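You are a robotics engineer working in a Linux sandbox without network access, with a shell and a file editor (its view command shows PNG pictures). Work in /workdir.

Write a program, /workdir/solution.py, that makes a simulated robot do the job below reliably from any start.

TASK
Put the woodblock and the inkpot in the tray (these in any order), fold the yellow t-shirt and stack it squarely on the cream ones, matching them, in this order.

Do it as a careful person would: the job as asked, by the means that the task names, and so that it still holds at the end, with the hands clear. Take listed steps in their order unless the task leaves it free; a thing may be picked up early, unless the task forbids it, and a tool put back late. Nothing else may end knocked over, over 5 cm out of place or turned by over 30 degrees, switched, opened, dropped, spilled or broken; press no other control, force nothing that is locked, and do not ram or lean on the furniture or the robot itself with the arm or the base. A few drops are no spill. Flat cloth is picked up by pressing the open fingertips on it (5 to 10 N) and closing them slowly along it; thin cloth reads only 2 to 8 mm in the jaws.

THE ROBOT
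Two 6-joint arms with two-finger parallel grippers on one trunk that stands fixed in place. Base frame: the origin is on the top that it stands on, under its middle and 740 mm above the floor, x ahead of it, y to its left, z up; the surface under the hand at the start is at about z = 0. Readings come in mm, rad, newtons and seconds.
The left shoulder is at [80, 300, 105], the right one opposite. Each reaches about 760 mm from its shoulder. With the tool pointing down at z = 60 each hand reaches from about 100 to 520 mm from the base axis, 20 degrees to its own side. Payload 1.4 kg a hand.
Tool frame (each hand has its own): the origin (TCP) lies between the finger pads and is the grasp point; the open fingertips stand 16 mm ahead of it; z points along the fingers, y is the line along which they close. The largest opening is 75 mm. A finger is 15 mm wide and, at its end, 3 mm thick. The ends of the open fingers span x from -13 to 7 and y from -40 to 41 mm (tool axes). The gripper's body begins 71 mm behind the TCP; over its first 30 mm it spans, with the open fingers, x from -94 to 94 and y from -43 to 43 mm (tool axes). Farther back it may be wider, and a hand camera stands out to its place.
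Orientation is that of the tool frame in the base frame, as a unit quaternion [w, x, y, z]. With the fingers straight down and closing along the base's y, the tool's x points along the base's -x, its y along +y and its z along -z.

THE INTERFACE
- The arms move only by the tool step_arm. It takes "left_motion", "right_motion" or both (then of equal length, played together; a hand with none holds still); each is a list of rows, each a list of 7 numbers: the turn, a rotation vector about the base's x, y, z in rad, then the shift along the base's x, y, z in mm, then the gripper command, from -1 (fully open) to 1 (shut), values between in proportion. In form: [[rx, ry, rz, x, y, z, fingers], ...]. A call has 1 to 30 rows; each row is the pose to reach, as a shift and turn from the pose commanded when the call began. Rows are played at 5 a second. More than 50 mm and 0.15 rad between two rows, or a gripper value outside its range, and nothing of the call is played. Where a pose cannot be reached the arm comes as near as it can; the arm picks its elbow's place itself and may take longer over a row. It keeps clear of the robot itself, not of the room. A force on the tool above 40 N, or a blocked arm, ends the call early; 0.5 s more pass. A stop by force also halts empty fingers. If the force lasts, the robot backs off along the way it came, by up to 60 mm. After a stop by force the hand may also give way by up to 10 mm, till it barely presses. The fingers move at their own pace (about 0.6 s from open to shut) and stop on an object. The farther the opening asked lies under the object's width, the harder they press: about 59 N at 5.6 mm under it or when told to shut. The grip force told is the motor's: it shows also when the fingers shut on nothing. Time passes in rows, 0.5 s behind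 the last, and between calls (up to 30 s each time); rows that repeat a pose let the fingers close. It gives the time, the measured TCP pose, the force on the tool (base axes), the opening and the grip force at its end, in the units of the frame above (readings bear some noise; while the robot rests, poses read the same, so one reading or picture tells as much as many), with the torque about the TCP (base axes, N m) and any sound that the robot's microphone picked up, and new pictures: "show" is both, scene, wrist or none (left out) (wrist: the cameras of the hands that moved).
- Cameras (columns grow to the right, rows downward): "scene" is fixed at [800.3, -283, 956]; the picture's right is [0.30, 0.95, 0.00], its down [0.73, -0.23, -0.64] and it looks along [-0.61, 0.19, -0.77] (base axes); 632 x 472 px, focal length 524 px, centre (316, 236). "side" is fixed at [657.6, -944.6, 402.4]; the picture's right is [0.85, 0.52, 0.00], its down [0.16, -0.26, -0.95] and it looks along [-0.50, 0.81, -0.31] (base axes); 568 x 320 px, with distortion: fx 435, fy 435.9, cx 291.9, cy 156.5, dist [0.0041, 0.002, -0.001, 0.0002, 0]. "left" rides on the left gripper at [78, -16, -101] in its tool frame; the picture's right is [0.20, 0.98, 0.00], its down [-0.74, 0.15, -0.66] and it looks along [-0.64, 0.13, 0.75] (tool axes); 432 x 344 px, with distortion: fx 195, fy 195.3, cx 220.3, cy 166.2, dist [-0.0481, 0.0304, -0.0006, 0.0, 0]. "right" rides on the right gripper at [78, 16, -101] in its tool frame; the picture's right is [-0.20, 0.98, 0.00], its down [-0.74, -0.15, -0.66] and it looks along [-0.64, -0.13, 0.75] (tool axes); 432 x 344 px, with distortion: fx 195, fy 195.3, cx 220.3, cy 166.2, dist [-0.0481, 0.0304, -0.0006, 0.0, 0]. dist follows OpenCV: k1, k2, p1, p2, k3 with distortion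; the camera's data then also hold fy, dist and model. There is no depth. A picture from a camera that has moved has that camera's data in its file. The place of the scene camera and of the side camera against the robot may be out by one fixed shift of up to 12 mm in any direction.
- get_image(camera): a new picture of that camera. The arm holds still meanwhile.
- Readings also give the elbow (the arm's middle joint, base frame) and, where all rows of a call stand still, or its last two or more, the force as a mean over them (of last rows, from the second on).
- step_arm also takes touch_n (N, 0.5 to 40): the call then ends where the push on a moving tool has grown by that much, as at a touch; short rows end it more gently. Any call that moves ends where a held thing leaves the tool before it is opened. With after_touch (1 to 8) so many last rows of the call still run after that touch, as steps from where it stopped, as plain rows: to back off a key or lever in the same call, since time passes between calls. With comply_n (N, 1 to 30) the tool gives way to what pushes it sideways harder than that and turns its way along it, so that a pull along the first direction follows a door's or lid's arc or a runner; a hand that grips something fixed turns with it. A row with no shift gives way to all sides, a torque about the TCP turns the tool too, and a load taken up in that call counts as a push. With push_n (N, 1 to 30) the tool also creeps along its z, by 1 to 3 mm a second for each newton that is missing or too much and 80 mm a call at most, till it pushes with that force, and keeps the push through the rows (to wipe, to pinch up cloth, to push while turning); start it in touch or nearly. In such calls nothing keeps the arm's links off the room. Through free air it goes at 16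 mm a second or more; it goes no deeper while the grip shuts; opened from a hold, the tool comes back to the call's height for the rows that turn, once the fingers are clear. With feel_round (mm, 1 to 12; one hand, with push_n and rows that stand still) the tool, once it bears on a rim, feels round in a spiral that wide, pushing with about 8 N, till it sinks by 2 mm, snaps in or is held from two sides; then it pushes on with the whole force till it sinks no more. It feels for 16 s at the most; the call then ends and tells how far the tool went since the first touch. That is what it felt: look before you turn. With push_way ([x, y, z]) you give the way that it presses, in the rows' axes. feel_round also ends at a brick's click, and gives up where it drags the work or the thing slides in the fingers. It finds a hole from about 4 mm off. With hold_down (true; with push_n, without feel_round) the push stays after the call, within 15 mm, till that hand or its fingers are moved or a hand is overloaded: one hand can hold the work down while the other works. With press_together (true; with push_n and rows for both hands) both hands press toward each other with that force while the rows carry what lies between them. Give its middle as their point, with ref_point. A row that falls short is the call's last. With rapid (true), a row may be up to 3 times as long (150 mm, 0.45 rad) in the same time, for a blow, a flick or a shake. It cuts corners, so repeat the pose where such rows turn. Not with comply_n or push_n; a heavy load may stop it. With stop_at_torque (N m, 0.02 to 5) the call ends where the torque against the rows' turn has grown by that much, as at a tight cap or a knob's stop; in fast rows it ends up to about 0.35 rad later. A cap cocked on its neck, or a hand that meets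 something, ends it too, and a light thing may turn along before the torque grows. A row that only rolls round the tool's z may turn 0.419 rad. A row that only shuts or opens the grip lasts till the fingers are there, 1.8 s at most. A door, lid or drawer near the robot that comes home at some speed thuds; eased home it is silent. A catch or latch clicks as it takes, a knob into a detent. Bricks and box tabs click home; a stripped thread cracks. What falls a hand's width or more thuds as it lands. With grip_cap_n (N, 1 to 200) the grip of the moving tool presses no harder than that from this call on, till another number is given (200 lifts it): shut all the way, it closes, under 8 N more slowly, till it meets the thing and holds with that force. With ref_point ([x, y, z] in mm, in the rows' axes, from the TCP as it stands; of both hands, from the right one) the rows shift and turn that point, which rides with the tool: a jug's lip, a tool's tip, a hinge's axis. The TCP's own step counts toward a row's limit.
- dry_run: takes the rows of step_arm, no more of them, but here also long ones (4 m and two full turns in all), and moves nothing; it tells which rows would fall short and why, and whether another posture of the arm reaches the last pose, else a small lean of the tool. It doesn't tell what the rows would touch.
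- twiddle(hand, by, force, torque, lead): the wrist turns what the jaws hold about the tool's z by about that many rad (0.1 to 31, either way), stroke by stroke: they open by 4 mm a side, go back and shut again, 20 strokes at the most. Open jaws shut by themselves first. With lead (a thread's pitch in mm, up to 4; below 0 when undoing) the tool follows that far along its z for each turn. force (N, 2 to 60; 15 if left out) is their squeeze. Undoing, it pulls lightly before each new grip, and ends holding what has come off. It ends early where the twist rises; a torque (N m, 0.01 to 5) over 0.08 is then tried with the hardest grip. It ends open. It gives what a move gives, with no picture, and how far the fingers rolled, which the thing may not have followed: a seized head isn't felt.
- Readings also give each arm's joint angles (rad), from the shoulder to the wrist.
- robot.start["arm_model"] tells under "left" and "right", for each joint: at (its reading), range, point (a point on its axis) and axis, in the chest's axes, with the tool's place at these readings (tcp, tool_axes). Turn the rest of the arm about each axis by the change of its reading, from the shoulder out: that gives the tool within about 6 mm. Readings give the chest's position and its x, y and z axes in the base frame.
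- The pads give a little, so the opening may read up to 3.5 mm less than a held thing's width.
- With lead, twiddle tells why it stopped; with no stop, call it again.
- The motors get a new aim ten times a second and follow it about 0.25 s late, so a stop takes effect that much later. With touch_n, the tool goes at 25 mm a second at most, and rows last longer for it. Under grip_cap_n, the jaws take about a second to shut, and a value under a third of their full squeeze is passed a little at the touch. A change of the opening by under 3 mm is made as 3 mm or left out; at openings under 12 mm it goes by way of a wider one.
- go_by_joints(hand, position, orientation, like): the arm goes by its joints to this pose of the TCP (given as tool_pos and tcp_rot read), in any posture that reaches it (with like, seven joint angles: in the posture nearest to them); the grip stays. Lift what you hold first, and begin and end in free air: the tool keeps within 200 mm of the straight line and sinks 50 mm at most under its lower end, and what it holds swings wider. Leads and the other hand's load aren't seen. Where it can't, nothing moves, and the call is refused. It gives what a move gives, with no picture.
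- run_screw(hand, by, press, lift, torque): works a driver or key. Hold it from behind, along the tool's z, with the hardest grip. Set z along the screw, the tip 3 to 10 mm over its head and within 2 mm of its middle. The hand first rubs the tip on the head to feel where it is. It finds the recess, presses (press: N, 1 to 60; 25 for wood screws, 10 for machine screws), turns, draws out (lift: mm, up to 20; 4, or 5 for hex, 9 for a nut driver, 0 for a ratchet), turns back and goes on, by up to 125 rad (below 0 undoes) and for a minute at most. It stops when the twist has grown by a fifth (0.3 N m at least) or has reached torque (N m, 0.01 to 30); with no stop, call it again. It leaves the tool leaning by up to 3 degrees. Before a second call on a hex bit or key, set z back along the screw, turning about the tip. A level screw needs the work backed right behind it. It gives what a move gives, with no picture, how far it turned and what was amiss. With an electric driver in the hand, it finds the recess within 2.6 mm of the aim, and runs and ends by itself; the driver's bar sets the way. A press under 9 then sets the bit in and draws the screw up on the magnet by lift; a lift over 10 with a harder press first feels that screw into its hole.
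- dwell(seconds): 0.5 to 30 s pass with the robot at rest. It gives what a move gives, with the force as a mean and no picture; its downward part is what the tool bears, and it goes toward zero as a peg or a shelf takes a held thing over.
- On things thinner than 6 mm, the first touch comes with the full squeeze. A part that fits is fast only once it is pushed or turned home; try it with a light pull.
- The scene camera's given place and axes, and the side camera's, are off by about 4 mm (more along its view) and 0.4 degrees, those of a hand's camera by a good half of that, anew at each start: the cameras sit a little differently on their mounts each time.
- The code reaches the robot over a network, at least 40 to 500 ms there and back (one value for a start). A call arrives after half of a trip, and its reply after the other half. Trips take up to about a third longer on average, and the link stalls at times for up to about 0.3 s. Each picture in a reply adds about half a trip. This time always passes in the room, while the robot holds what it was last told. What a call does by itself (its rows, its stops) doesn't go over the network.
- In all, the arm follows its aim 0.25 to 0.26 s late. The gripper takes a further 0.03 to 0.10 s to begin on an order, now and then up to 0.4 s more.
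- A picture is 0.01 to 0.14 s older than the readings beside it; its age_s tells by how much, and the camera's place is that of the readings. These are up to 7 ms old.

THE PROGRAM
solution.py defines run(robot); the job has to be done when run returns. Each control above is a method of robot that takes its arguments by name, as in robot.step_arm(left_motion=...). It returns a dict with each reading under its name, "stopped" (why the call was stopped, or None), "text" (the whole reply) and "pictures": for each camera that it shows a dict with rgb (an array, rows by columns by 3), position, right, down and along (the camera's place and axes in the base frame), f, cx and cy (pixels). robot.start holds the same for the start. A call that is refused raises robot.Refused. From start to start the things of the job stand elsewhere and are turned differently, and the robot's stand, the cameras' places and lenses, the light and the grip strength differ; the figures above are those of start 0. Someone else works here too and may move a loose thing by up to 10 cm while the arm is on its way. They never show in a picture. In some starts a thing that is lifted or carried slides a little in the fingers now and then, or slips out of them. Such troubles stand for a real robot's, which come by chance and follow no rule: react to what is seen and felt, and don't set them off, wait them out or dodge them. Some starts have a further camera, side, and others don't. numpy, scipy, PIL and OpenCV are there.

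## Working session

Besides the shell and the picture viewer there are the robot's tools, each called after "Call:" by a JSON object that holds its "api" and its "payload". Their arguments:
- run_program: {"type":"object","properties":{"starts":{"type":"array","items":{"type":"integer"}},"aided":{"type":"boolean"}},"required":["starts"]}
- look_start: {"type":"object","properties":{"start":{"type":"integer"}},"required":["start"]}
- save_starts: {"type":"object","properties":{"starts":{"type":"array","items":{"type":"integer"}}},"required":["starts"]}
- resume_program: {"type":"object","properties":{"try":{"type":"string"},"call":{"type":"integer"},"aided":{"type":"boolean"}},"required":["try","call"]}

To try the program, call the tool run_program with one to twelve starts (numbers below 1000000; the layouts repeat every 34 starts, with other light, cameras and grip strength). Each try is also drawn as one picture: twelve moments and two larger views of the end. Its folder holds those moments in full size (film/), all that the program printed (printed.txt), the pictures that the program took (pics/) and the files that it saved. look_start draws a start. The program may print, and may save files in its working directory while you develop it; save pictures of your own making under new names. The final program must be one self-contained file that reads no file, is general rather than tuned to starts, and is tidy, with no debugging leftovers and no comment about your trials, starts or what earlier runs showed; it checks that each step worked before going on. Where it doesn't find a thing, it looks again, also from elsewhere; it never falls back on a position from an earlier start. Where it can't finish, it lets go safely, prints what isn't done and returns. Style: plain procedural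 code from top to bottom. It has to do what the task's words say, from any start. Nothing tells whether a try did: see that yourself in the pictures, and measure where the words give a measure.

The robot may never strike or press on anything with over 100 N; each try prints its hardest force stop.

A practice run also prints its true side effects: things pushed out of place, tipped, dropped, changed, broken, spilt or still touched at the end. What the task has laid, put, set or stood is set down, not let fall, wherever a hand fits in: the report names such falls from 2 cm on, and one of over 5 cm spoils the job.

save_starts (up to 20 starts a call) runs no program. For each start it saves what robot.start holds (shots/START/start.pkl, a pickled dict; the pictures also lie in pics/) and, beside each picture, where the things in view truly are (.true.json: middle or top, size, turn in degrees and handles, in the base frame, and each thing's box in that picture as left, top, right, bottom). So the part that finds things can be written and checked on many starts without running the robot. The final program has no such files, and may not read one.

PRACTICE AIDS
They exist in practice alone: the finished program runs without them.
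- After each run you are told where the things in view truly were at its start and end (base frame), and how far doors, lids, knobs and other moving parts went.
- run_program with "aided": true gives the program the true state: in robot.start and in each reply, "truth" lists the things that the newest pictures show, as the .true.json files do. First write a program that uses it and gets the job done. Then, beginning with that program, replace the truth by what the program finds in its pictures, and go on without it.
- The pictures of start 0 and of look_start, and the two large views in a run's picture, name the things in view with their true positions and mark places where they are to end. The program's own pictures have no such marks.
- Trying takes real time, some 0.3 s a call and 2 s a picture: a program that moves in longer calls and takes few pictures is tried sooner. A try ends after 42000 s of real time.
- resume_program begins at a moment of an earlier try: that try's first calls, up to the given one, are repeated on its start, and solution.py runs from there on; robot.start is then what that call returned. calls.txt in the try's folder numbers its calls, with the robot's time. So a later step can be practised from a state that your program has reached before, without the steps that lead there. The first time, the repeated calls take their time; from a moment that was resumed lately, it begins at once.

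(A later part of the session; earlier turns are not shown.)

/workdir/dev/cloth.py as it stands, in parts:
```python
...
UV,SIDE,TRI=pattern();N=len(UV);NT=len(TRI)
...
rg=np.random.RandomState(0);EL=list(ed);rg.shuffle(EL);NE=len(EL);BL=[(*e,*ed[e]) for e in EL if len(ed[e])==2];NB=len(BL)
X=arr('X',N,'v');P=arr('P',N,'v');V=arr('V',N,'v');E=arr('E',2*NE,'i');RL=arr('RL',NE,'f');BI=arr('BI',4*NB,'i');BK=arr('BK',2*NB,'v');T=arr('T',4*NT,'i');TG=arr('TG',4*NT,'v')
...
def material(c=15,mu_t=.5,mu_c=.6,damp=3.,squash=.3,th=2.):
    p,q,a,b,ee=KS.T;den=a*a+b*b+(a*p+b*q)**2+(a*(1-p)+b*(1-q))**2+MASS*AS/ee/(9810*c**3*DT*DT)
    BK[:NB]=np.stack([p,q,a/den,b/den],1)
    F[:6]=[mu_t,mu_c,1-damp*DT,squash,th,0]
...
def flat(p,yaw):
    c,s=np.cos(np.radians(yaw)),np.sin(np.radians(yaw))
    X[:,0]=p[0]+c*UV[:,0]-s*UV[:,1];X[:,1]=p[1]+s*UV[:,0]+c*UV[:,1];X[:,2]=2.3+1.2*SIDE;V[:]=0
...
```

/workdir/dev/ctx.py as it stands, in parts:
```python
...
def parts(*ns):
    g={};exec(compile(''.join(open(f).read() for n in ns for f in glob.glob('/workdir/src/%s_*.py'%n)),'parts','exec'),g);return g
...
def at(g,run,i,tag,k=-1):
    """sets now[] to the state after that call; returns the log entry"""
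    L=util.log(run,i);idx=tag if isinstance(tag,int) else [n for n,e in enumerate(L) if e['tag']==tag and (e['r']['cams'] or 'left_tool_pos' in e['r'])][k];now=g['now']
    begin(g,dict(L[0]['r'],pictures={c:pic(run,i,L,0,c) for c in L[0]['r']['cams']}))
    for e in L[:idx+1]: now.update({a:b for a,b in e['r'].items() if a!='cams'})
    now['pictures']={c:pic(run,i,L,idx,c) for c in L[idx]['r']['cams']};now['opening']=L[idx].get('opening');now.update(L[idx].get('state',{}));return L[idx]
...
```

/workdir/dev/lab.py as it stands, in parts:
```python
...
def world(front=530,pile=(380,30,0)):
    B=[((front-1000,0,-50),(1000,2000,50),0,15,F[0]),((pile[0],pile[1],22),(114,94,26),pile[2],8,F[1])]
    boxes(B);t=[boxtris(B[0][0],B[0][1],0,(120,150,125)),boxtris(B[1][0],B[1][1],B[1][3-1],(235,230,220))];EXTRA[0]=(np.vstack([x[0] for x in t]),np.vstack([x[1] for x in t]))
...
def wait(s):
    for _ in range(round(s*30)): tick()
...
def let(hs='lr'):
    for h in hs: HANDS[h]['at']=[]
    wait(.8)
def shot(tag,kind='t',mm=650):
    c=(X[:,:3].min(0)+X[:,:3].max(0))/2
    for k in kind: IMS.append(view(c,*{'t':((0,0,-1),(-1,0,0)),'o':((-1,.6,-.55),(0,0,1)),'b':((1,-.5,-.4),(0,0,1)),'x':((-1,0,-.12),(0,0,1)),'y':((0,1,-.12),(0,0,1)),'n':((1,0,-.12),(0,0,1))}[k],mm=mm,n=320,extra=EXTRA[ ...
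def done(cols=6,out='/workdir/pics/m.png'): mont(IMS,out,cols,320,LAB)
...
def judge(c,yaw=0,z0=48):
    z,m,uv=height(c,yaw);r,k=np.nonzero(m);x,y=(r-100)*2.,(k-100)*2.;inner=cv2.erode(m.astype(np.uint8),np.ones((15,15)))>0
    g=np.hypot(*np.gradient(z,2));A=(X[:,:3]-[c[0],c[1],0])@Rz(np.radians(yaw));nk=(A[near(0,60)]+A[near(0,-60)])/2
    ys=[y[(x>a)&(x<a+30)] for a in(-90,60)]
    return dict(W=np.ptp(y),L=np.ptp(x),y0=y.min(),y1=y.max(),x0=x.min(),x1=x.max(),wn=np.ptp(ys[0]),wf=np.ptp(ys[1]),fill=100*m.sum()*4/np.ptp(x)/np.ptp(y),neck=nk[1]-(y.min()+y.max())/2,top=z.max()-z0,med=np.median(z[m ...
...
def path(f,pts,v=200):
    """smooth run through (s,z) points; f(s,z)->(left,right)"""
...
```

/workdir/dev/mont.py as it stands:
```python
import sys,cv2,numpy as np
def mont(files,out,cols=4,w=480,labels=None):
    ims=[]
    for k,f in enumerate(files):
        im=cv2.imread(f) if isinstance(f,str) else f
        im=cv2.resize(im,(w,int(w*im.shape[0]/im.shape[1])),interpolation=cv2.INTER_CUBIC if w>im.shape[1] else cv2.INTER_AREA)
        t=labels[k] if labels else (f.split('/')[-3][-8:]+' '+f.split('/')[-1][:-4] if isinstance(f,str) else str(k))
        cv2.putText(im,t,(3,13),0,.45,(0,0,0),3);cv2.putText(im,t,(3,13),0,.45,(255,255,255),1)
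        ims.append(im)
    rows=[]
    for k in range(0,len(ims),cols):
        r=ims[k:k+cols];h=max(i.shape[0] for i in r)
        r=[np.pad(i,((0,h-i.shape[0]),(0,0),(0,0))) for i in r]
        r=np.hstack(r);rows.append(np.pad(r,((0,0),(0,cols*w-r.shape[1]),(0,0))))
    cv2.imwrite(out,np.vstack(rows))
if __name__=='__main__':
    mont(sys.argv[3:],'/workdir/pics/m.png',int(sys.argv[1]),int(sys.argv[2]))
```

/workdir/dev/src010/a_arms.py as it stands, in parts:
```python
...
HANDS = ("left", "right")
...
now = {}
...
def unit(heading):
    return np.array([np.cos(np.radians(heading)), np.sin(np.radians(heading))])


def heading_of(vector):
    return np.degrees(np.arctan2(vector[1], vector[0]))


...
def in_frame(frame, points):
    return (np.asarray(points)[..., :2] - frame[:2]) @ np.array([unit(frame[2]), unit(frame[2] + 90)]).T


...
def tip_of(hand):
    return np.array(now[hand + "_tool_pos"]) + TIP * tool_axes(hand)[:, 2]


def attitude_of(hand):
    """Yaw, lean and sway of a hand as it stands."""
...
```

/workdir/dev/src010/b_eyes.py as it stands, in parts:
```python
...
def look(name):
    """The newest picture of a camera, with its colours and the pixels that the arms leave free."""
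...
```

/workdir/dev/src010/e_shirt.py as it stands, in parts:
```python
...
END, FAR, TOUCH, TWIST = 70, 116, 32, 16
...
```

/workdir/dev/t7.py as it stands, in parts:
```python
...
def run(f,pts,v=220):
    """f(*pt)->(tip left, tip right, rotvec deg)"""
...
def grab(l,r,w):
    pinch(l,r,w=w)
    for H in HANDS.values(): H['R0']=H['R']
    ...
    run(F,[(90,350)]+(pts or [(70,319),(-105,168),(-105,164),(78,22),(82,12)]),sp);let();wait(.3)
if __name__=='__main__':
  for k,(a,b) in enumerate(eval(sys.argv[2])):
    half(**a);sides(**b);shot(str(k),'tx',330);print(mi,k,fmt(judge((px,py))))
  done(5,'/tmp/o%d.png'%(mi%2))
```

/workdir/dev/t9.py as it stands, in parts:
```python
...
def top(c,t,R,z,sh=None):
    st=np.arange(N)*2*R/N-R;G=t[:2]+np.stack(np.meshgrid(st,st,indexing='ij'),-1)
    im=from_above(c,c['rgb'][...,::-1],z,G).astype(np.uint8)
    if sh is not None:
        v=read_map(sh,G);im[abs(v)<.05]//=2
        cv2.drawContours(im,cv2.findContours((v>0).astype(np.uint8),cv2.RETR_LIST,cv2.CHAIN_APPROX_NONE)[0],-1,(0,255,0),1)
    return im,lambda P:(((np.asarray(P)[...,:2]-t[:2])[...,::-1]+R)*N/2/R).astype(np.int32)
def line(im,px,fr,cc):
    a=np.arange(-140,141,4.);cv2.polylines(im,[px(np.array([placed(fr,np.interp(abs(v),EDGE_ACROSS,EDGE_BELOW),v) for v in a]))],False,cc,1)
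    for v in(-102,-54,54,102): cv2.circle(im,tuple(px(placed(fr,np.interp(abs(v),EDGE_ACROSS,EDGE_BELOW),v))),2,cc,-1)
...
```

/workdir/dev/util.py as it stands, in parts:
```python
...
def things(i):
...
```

View /workdir/pics/m.png

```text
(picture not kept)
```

```bash
cd /workdir; cat > /tmp/q3.py <<'EOF'
import sys;sys.argv=['',8];sys.path.insert(0,'/workdir/dev')
from t9 import *
ims=[];labs=[]
for run,ids in((8,(68,71,73,74,77,79,81,85,87,90,92,94)),(10,(137,138,140,143,144,148,150,151,152,154,156,157))):
  for i in ids:
    L=util.log(run,i);idx=[n for n,e in enumerate(L) if e['tag']=='take_shoulders.hover'][0]
    at(g,run,i,idx+2);aim=tip_of('left');w=now['left_grip_width'];yaw=attitude_of('left')[0]
    at(g,run,i,idx);im,px=top(look('left'),tip_of('left')+[15,-10,0],85,4)
    for s in(-14,14): cv2.line(im,*[tuple(px(aim[:2]+s*unit(yaw+90)+d*unit(yaw))) for d in(-6,8)],(255,0,255),2)
    ims.append(im);labs.append('%d w%.1f'%(i,w))
mont(ims,'/workdir/pics/m.png',6,300,labs)
EOF
python3 /tmp/q3.py
```

```text
(no output)
```

View /workdir/pics/m.png

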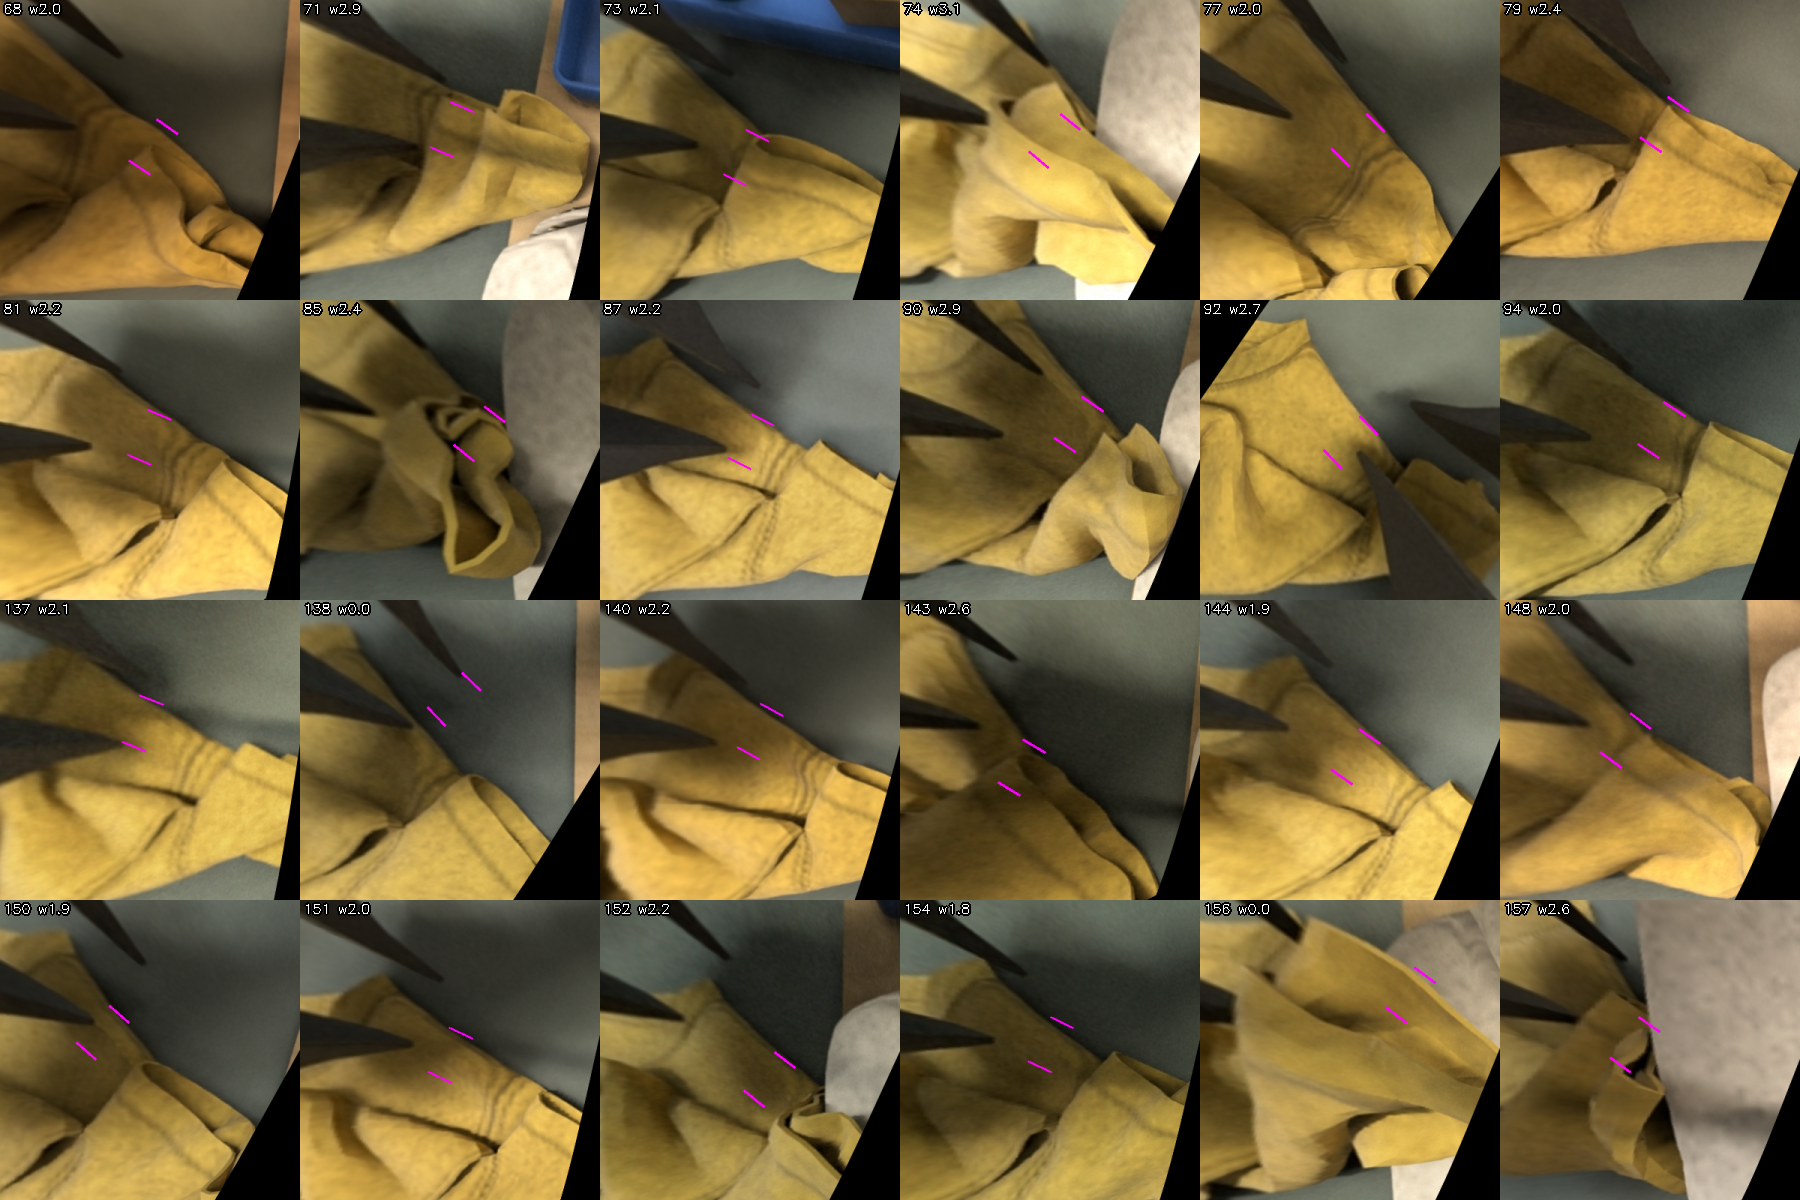

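```bash
cd /workdir
cat > /tmp/q.py <<'EOF'
import sys;sys.path.insert(0,'/workdir/dev')
from ctx import *
g=parts('a','b','c','e');globals().update({k:v for k,v in g.items() if k[0]!='_'})
np.set_printoptions(precision=0,suppress=True,linewidth=220,legacy='1.25')
for run,ids,tag in((8,(68,73,74,77,81,85,87,90,92,94),'fold_in_half.carry'),(10,(137,140,143,148,150,151,152,154,157),'lay_down.carry')):
  for i in ids:
    L=util.log(run,i);m=[m for m,e in enumerate(L) if e['tag']==tag][0];now.update(L[m]['r']);y=util.yel(L[m]);a,b=tip_of('left'),tip_of('right');fr=np.array([*(a+b)[:2]/2,heading_of(a-b)-90])
    n=[n for n,e in enumerate(L) if any(x[0]=='lengths' for x in e.get('notes',[]))][0];x=[x for x in L[n]['notes'] if x[0]=='lengths'][0]
    f=lambda P:np.c_[in_frame(fr,np.atleast_2d(P)),np.atleast_2d(P)[:,2]-(a[2]+b[2])/2].round().astype(int).tolist()
    print(i,'half %.0f dz %.0f'%(np.linalg.norm(a-b)/2,a[2]-b[2]),'sway',np.round([attitude_of(h)[2] for h in HANDS]),f(y['own_corners']),'neck',f(y['neck']),'centre',f(y['centre']),np.round(x[1]))
EOF
python3 /tmp/q.py; python3 -c "
import sys;sys.path.insert(0,'dev');import util;print(util.things(3)['yellow t-shirt'])"
```

```text
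68 half 115 dz -16 sway [68. 63.] [[70, -85, -357], [34, 103, -392], [38, 188, -84], [11, -181, -96]] neck [[-20, -12, -43]] centre [[19, -18, -163]] [214. 208. 204.]
73 half 122 dz -10 sway [58. 68.] [[60, -127, -363], [29, 113, -386], [-73, 138, -84], [-27, -160, -95]] neck [[-34, -1, -31]] centre [[-1, -10, -158]] [220. 222. 222.]
74 half 119 dz -28 sway [67. 68.] [[63, -151, -344], [24, 64, -389], [9, 154, -124], [-32, -187, -59]] neck [[-28, 6, -23]] centre [[4, -23, -150]] [220. 212. 210.]
77 half 115 dz -16 sway [72. 63.] [[90, -137, -346], [29, 91, -393], [-33, 173, -123], [-22, -181, -59]] neck [[-31, 13, -36]] centre [[9, -11, -160]] [216. 218. 216.]
81 half 109 dz -19 sway [63. 69.] [[64, -99, -390], [42, 97, -383], [-65, 156, -98], [-38, -125, -126]] neck [[-12, -14, -18]] centre [[9, -4, -171]] [228. 218. 214.]
85 half 128 dz -16 sway [73. 63.] [[78, -114, -355], [13, 99, -392], [31, 141, -112], [-42, -162, -92]] neck [[-39, 2, -6]] centre [[3, -16, -158]] [212. 204. 200.]
87 half 116 dz -13 sway [57. 63.] [[39, -119, -388], [36, 112, -388], [-21, 175, -109], [33, -183, -122]] neck [[-19, -7, -21]] centre [[8, -4, -173]] [218. 216. 212.]
90 half 120 dz -15 sway [68. 63.] [[56, -160, -354], [20, 106, -384], [8, 160, -108], [-63, -137, -68]] neck [[-32, 10, -20]] centre [[-2, -10, -154]] [226. 224. 220.]
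92 half 112 dz -17 sway [-63.  68.] [[68, -118, -352], [15, 94, -389], [16, 181, -98], [-38, -154, -90]] neck [[-20, -5, -33]] centre [[11, -22, -155]] [228. 226. 224.]
94 half 122 dz -17 sway [68. 69.] [[77, -117, -358], [23, 115, -390], [-45, 192, -102], [-27, -184, -81]] neck [[-22, 8, -31]] centre [[5, -9, -160]] [194. 190. 186.]
137 half 100 dz -9 sway [68. 53.] [[70, -105, -363], [59, 69, -396], [-59, 134, -128], [-48, -142, -99]] neck [[-21, 0, -20]] centre [[8, -16, -167]] [210. 204. 200.]
140 half 99 dz -2 sway [69. 63.] [[39, -83, -360], [51, 77, -378], [-65, 140, -107], [-34, -172, -96]] neck [[-30, 3, -3]] centre [[0, -10, -155]] [220. 216. 216.]
143 half 111 dz -22 sway [72. 63.] [[77, -119, -388], [50, 125, -391], [-33, 152, -123], [-6, -159, -136]] neck [[-22, -8, -25]] centre [[15, -7, -178]] [206. 200. 196.]
148 half 92 dz -17 sway [72. 63.] [[81, -85, -361], [49, 85, -397], [6, 151, -125], [14, -161, -106]] neck [[-18, -3, -36]] centre [[15, -22, -168]] [210. 204. 198.]
150 half 89 dz -19 sway [63. 68.] [[66, -181, -337], [19, 60, -406], [-11, 166, -139], [-23, -128, -101]] neck [[-28, 9, -29]] centre [[0, -26, -164]] [192. 188. 180.]
151 half 102 dz -13 sway [73. 68.] [[34, -57, -375], [63, 51, -386], [-28, 176, -125], [-33, -174, -113]] neck [[-25, -2, -21]] centre [[4, -7, -173]] [204. 200. 194.]
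152 half 111 dz -20 sway [69. 64.] [[80, -81, -359], [48, 93, -383], [-15, 158, -115], [-14, -183, -105]] neck [[-26, -11, -7]] centre [[9, -21, -161]] [212. 198. 188.]
154 half 97 dz -10 sway [73. 68.] [[49, -86, -350], [44, 67, -398], [-41, 166, -130], [-13, -168, -103]] neck [[-22, 0, -39]] centre [[12, -20, -166]] [212. 206. 218.]
157 half 100 dz -19 sway [62. 64.] [[95, -87, -354], [57, 80, -390], [2, 147, -134], [-1, -164, -104]] neck [[-27, 1, -14]] centre [[19, -12, -161]] [224. 216. 212.]
{'name': 'yellow t-shirt', 'centre': [362.0, -516.0, 32.0], 'corners': [[452.0, -585.0, 3.0], [337.0, -391.0, 8.0], [273.0, -454.0, 2.0], [413.0, -626.0, 4.0]], 'top_z': 111.0, 'own_corners': [[441.0, -526.0, 1.0], [368.0, -521.0, 1.0], [332.0, -409.0, 1.0], [402.0, -601.0, 1.0]], 'lies_open': 0.21, 'neck': [284.0, -478.0, 5.0], 'box': [99, 336, 224, 471]}
```

```bash
cd /workdir; cat > dev/t15.py <<'EOF'
"""bench with the program's own paths and real-like errors. t15.py half-of-seeds "[dict(),...]" nseeds"""
from lab import *
import sys,os,pickle
from t7 import run,grab
MAT=[(15,.5,.6),(12,.6,.6),(17,.4,.8),(13,.8,.4)];px,py=400,0
EA,EB=[0,25,40,54,67,100,140],[13,12,8,0,10,29,45]
D=dict(vl=102,vr=102,sh=45,sag=16,sway=68,hem=45,turn=265,zt=175,late=0,z1=362,taut=4,out=None,
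       END=70,FAR=116,TOUCH=32,TWIST=16,zf=162,FL=95,fr=79,fl=27,jaws=60,tilt2=50,side=1,sag2=0,noise=1,z2=295,taut2=5,pat=0)
def hrun(f,pts,v): run(f,pts,v)
def trial(seed,show=False,**kw):
    p=type('P',(),D|kw);rg=np.random.RandomState(seed);material(*MAT[seed%4]);e=lambda s:rg.randn()*s*p.noise;sd=p.side
    x=px-124;y=py-sd*p.sh;world(2000,(-900,0,0));flat((x,y),0);wait(.2)
    v=[p.vl+e(6),p.vr+e(6)];u=[np.interp(a,EA,EB)+6+e(3) for a in v];grab((x+u[0],y+v[0],-25),(x+u[1],y-v[1],25),28)
    half=(v[0]+v[1]-p.vl-p.vr)/2;pl,pr=p.vl+half+p.taut,p.vr+half+p.taut;bl,br=[np.interp(a,EA,EB)+5 for a in(p.vl+half,p.vr+half)];sag=p.sag+e(5);dy=e(4);dz=e(4)
    def F(s,z,t,w,k):
        # z: height of the neck's points above the pile + 48; w: share of `below` that is vertical; k: share of sag and lag
        c=np.cos(np.radians(t*0))
        return [(x+s+(1-w)*b-k*p.late*lt,y+dy+a,48+z-w*b-k*sg+w*dz) for a,b,sg,lt in((pl,bl,sag,sd<0),(-pr,br,0,sd>0))]+[(0,-t,0)]
    top=48
    hrun(F,[(0,-48,0,0,0),(10,60,15,.3,0),(110,390,60,1,.5),(110,top+420,p.sway,1,1),(p.hem+5,top+405,p.sway,1,1)],300);world(2000,(px,py,0));wait(1.1)
    o={};hc=[at(400,-130),at(400,130),at(420,0)];o.update(hu_r=hc[0][0]-x-p.hem-5,hu_l=hc[1][0]-x-p.hem-5,hu_m=hc[2][0]-x-p.hem-5,hv=(hc[1][1]-hc[0][1])/2,hz=hc[0][2]-hc[1][2])
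    if show: shot('hang','o',560)
    out=p.out or [(p.hem+20,top+p.z1,p.sway,1,1),(p.turn,top+p.zt,42,1,.3)]
    hrun(F,[(p.hem+5,top+405,p.sway,1,1)]+out,200);wait(.7)
    a=out[-1];hrun(F,[a,(a[0]-10,a[1]-6,40,1,.3),(18,28,0,0,0)],200);wait(.4);hrun(F,[(18,28,0,0,0),(0,8,0,0,0)],100);wait(.4);let()
    if show: shot('half','t',480)
    fold=[X[abs(UV[:,1]-k)<12,0].max()-x for k in(-95,0,95)];hem=[at(428,k)[0]-x for k in(-95,0,95)]
    o.update(f_r=fold[0],f_m=fold[1],f_l=fold[2],h_r=hem[0],h_m=hem[1],h_l=hem[2],hw=np.ptp(X[UV[:,0]>380,1]),htop=X[:,2].max()-48)
    if kw.get('only'): return o
    yc=y+dy+sd*p.FL;xf=X[abs(X[:,1]-yc)<8,0].max()-p.fl+e(4);xn=X[(abs(X[:,1]-yc)<8)&(X[:,2]>45),0].min()+p.fr-27+e(4);ya,yb=yc+e(4),yc+e(4)
    grab((xf,ya,0),(xn,yb,0),p.jaws);m=(xf+p.fl+xn-p.fr)/2;sag=p.sag2+e(5);dz=e(4)
    def G(s,z,t,k,w=1): return [(xx+w*(px-m+tt),py+sd*(s+k*lt)+(1-w)*(yy-yc),48+z-k*sg+k*dz) for xx,yy,tt,lt,sg in((xf,ya,p.taut2,p.TWIST,sag),(xn,yb,-p.taut2,0,0))]+[(0,-t,0)]
    y0=sd*(yc-py);t=p.tilt2*0
    hrun(G,[(y0,0,0,0,0),(y0-20,100,0,0,0),(y0-50,300,t,0,0),(p.TOUCH+15,345,t,1,1)],250);wait(1.5)
    if show: shot('hang2','y',450)
    out=kw.get('out2') or [(p.TOUCH,p.z2,t,1,1),(-p.FAR,p.zf,t,.5,1)]
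    hrun(G,[(p.TOUCH+15,345,t,1,1)]+out,200);wait(.7);a=out[-1]
    hrun(G,[a,(a[0]+5,a[1]-8,t,.5,1),(p.END-10,28,0,0,1)],200);wait(.4);hrun(G,[(p.END-10,28,0,0,1),(p.END,12,0,0,1)],100);wait(.4);let();wait(.3)
    if show: shot('%d'%seed,'tx',330)
    j=judge((px,py));j['near'],j['far']=(j['y1'],-j['y0']) if sd>0 else (-j['y0'],j['y1']);del j['y0'],j['y1'],j['steep'];return o|j
if __name__=='__main__':
    k=int(sys.argv[1]);n=int(sys.argv[3]);show=int(os.environ.get('SHOW',0))
    for kw in eval(sys.argv[2]):
        for seed in range(k,n,2):
            o=trial(seed,seed<show,**kw)
            with open('/workdir/dev/bench.txt','a') as f: f.write(repr((kw,seed,{a:round(float(b),1) for a,b in o.items()}))+'\n')
    if IMS: done(5,'/tmp/o%d.png'%k)
EOF
cat > dev/bs.py <<'EOF'
"""summary of bench.txt; bs.py [last n settings] [keys]"""
import sys,numpy as np
R={}
for l in open('/workdir/dev/bench.txt'): kw,s,o=eval(l);R.setdefault(repr(kw),{})[s]=o
n=int(sys.argv[1]) if len(sys.argv)>1 else 99;keys=sys.argv[2].split() if len(sys.argv)>2 else None
for kw,r in list(R.items())[-n:]:
    o=list(r.values());print(kw.replace("'","").replace(': ','='),'n',len(o));print('    ',' '.join('%s %.0f~%.0f'%(k,np.mean([x[k] for x in o]),np.std([x[k] for x in o])) for k in o[0] if not keys or k in keys))
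EOF
sed -i 's/^MAT=\(.*\);mi=int(sys.argv\[1\]);material/MAT=\1;mi=int(sys.argv[1]) if sys.argv[0].endswith("t7.py") else 0;material/' dev/t7.py
cat > dev/b.sh <<'EOF'
#!/bin/bash
# b.sh "[dict(),...]" nseeds
cd /workdir/dev; python3 t15.py 0 "$1" $2 & python3 t15.py 1 "$1" $2; wait
[ -n "$SHOW" ] && python3 -c "
import cv2,numpy as np
cv2.imwrite('/workdir/pics/m.png',np.vstack([cv2.imread('/tmp/o%d.png'%k) for k in (0,1)]))"
true
EOF
chmod +x dev/b.sh; time SHOW=2 dev/b.sh "[dict(),dict(vl=116,vr=116),dict(vl=130,vr=130)]" 8; python3 dev/bs.py
```

```text
{} n 8
     hu_r 30~5 hu_l 34~4 hu_m 13~11 hv 114~6 hz 13~7 f_r 237~8 f_m 232~4 f_l 222~4 h_r 81~11 h_m 65~10 h_l 56~8 hw 274~17 htop 25~5 W 244~5 L 255~9 x0 -111~7 x1 144~7 wn 211~14 wf 238~10 fill 81~3 neck -20~6 top 39~6 med 17~3 sd 8~1 near 128~4 far 117~4
{vl=116, vr=116} n 8
     hu_r 36~9 hu_l 36~3 hu_m 12~9 hv 121~2 hz 11~7 f_r 235~4 f_m 233~4 f_l 223~5 h_r 79~15 h_m 64~7 h_l 58~9 hw 281~10 htop 23~3 W 246~13 L 250~5 x0 -114~12 x1 136~11 wn 215~17 wf 240~6 fill 82~3 neck -21~11 top 38~3 med 18~2 sd 8~1 near 129~13 far 117~4
{vl=130, vr=130} n 8
     hu_r 35~3 hu_l 33~4 hu_m 12~3 hv 125~1 hz 12~7 f_r 233~5 f_m 231~3 f_l 224~4 h_r 69~8 h_m 60~6 h_l 53~7 hw 284~8 htop 22~2 W 246~5 L 248~6 x0 -116~9 x1 132~10 wn 211~20 wf 242~7 fill 83~2 neck -23~8 top 37~3 med 17~2 sd 8~1 near 130~5 far 116~2
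real	5m23.390s
user	10m30.605s
sys	0m0.818s
```

View /workdir/pics/m.png

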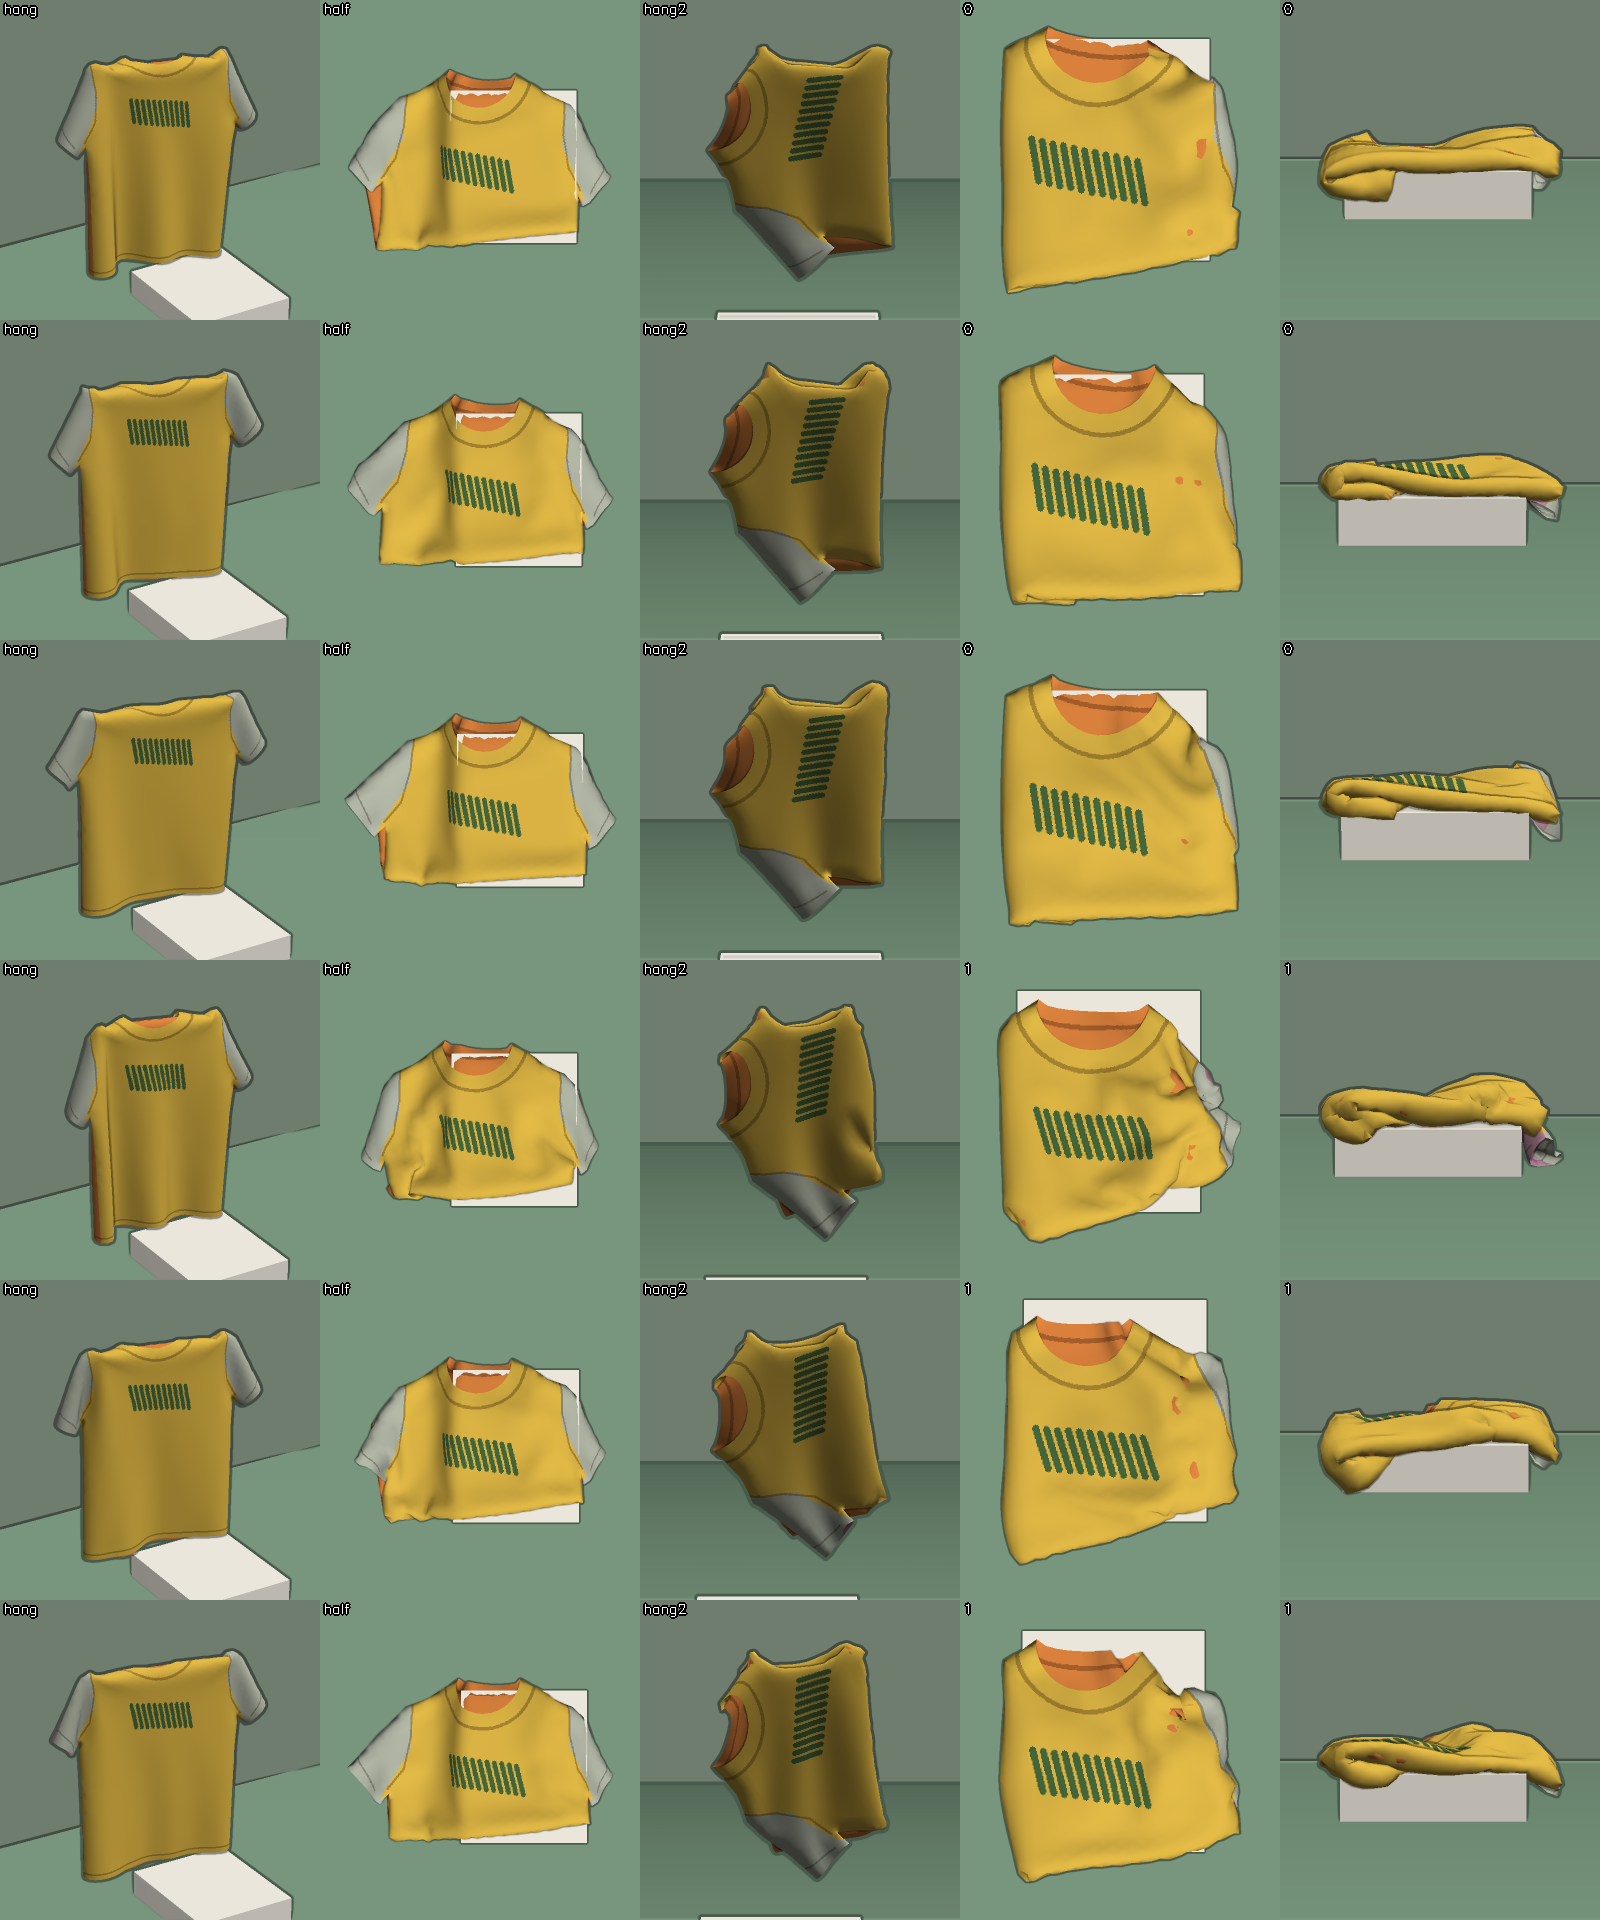

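```bash
cd /workdir; cat > dev/wall.py <<'EOF'
import sys;sys.path.insert(0,'/workdir/dev');import util
for i in sys.argv[2:]:
    L=util.log(int(sys.argv[1]),int(i));out=[];t=0
    for a,b in zip(L,L[1:]):
        t1=b['r'].get('time_s',t);d=(b['wall']-a['wall'])/60
        if out and out[-1][0]==b['tag']: out[-1][1]+=d;out[-1][2]+=t1-t
        else: out.append([b['tag'],d,t1-t])
        t=t1
    print(i,'total %.0f min %.0f s'%((L[-1]['wall']-L[0]['wall'])/60,t),' | '.join('%s %.0fm/%.0fs'%tuple(o) for o in out if o[1]>.7))
EOF
python3 dev/wall.py 10 152 157 143; cat runs/010_start143/printed.txt; tail -42 runs/010_start143/calls.txt | cut -c1-170
```

```text
152 total 50 min 135 s drag_out.pinch 2m/4s | drag_out.carry 2m/4s | drag_out.let_go 1m/2s | take_shoulders.pinch 2m/5s | lay_down.carry 5m/10s | lay_down.let_go 1m/2s | take_side.pinch 6m/9s | take_side.hover 2m/2s | take_side.pinch 10m/9s | fold_sides.carry 8m/9s | fold_sides.let_go 1m/2s | pat.hover 1m/3s | pat.pat 4m/9s | pat.pat 1m/2s
157 total 54 min 138 s drag_out.pinch 2m/4s | drag_out.carry 3m/4s | drag_out.let_go 1m/2s | take_shoulders.pinch 4m/8s | lay_down.carry 6m/11s | lay_down.let_go 1m/2s | take_side.pinch 7m/9s | take_side.hover 3m/3s | take_side.pinch 11m/9s | fold_sides.carry 7m/9s | fold_sides.let_go 1m/1s | pat.pat 6m/10s
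143 total 60 min 144 s drag_out.pinch 4m/8s | drag_out.carry 2m/4s | drag_out.let_go 1m/2s | take_shoulders.pinch 4m/9s | lay_down.carry 5m/11s | lay_down.let_go 1m/2s | take_side.pinch 3m/4s | take_side.let_go 4m/6s | take_side.pinch 11m/9s | take_side.hover 3m/3s | take_side.pinch 9m/9s | fold_sides.carry 6m/9s | fold_sides.let_go 1m/1s | pat.pat 1m/2s
STOP take_side.pinch stopped in row 5 (left hand): the held thing left the tool; the commanded pose is now the measured one []
STOP pat.hover None ['left hand out of reach, approached as far as the arm can: row 1 (row 1: the arm would meet the other arm; short by 11.0 ']
STOP pat.pat None ['left hand out of reach, approached as far as the arm can: row 1 (row 1: the arm would meet the other arm; short by 44.0 ']
STOP pat.hover None ['left hand out of reach, approached as far as the arm can: row 1 (row 1: the arm would meet the other arm; short by 18.0 ', 'right hand out of reach, approached as far as the arm can: row 1 (row 1: the arm would meet the other arm; short by 5.0 ']
19 43.1 s step_arm
20 44.3 s step_arm
21 51.6 s step_arm
22 55.8 s step_arm
23 57.4 s step_arm
24 59.0 s step_arm
25 62.5 s step_arm
26 64.2 s step_arm
27 71.5 s step_arm
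28 76.1 s step_arm
29 76.3 s get_image
30 79.0 s step_arm
31 81.3 s step_arm
32 82.4 s step_arm
33 84.2 s step_arm
34 86.5 s step_arm
35 88.5 s step_arm
36 89.7 s step_arm
37 92.7 s step_arm
38 99.2 s step_arm
39 100.4 s step_arm
40 108.1 s step_arm
41 111.1 s step_arm
42 112.4 s step_arm
43 120.0 s step_arm
44 123.4 s step_arm
45 123.6 s get_image
46 125.8 s step_arm
47 128.0 s step_arm
48 129.1 s step_arm
49 130.5 s step_arm
50 130.8 s get_image
51 131.0 s get_image
52 132.0 s step_arm
53 133.7 s step_arm
54 134.6 s step_arm
55 137.0 s step_arm
56 139.2 s step_arm
57 139.4 s get_image
58 141.0 s step_arm
59 142.5 s step_arm
60 144.0 s step_arm
```

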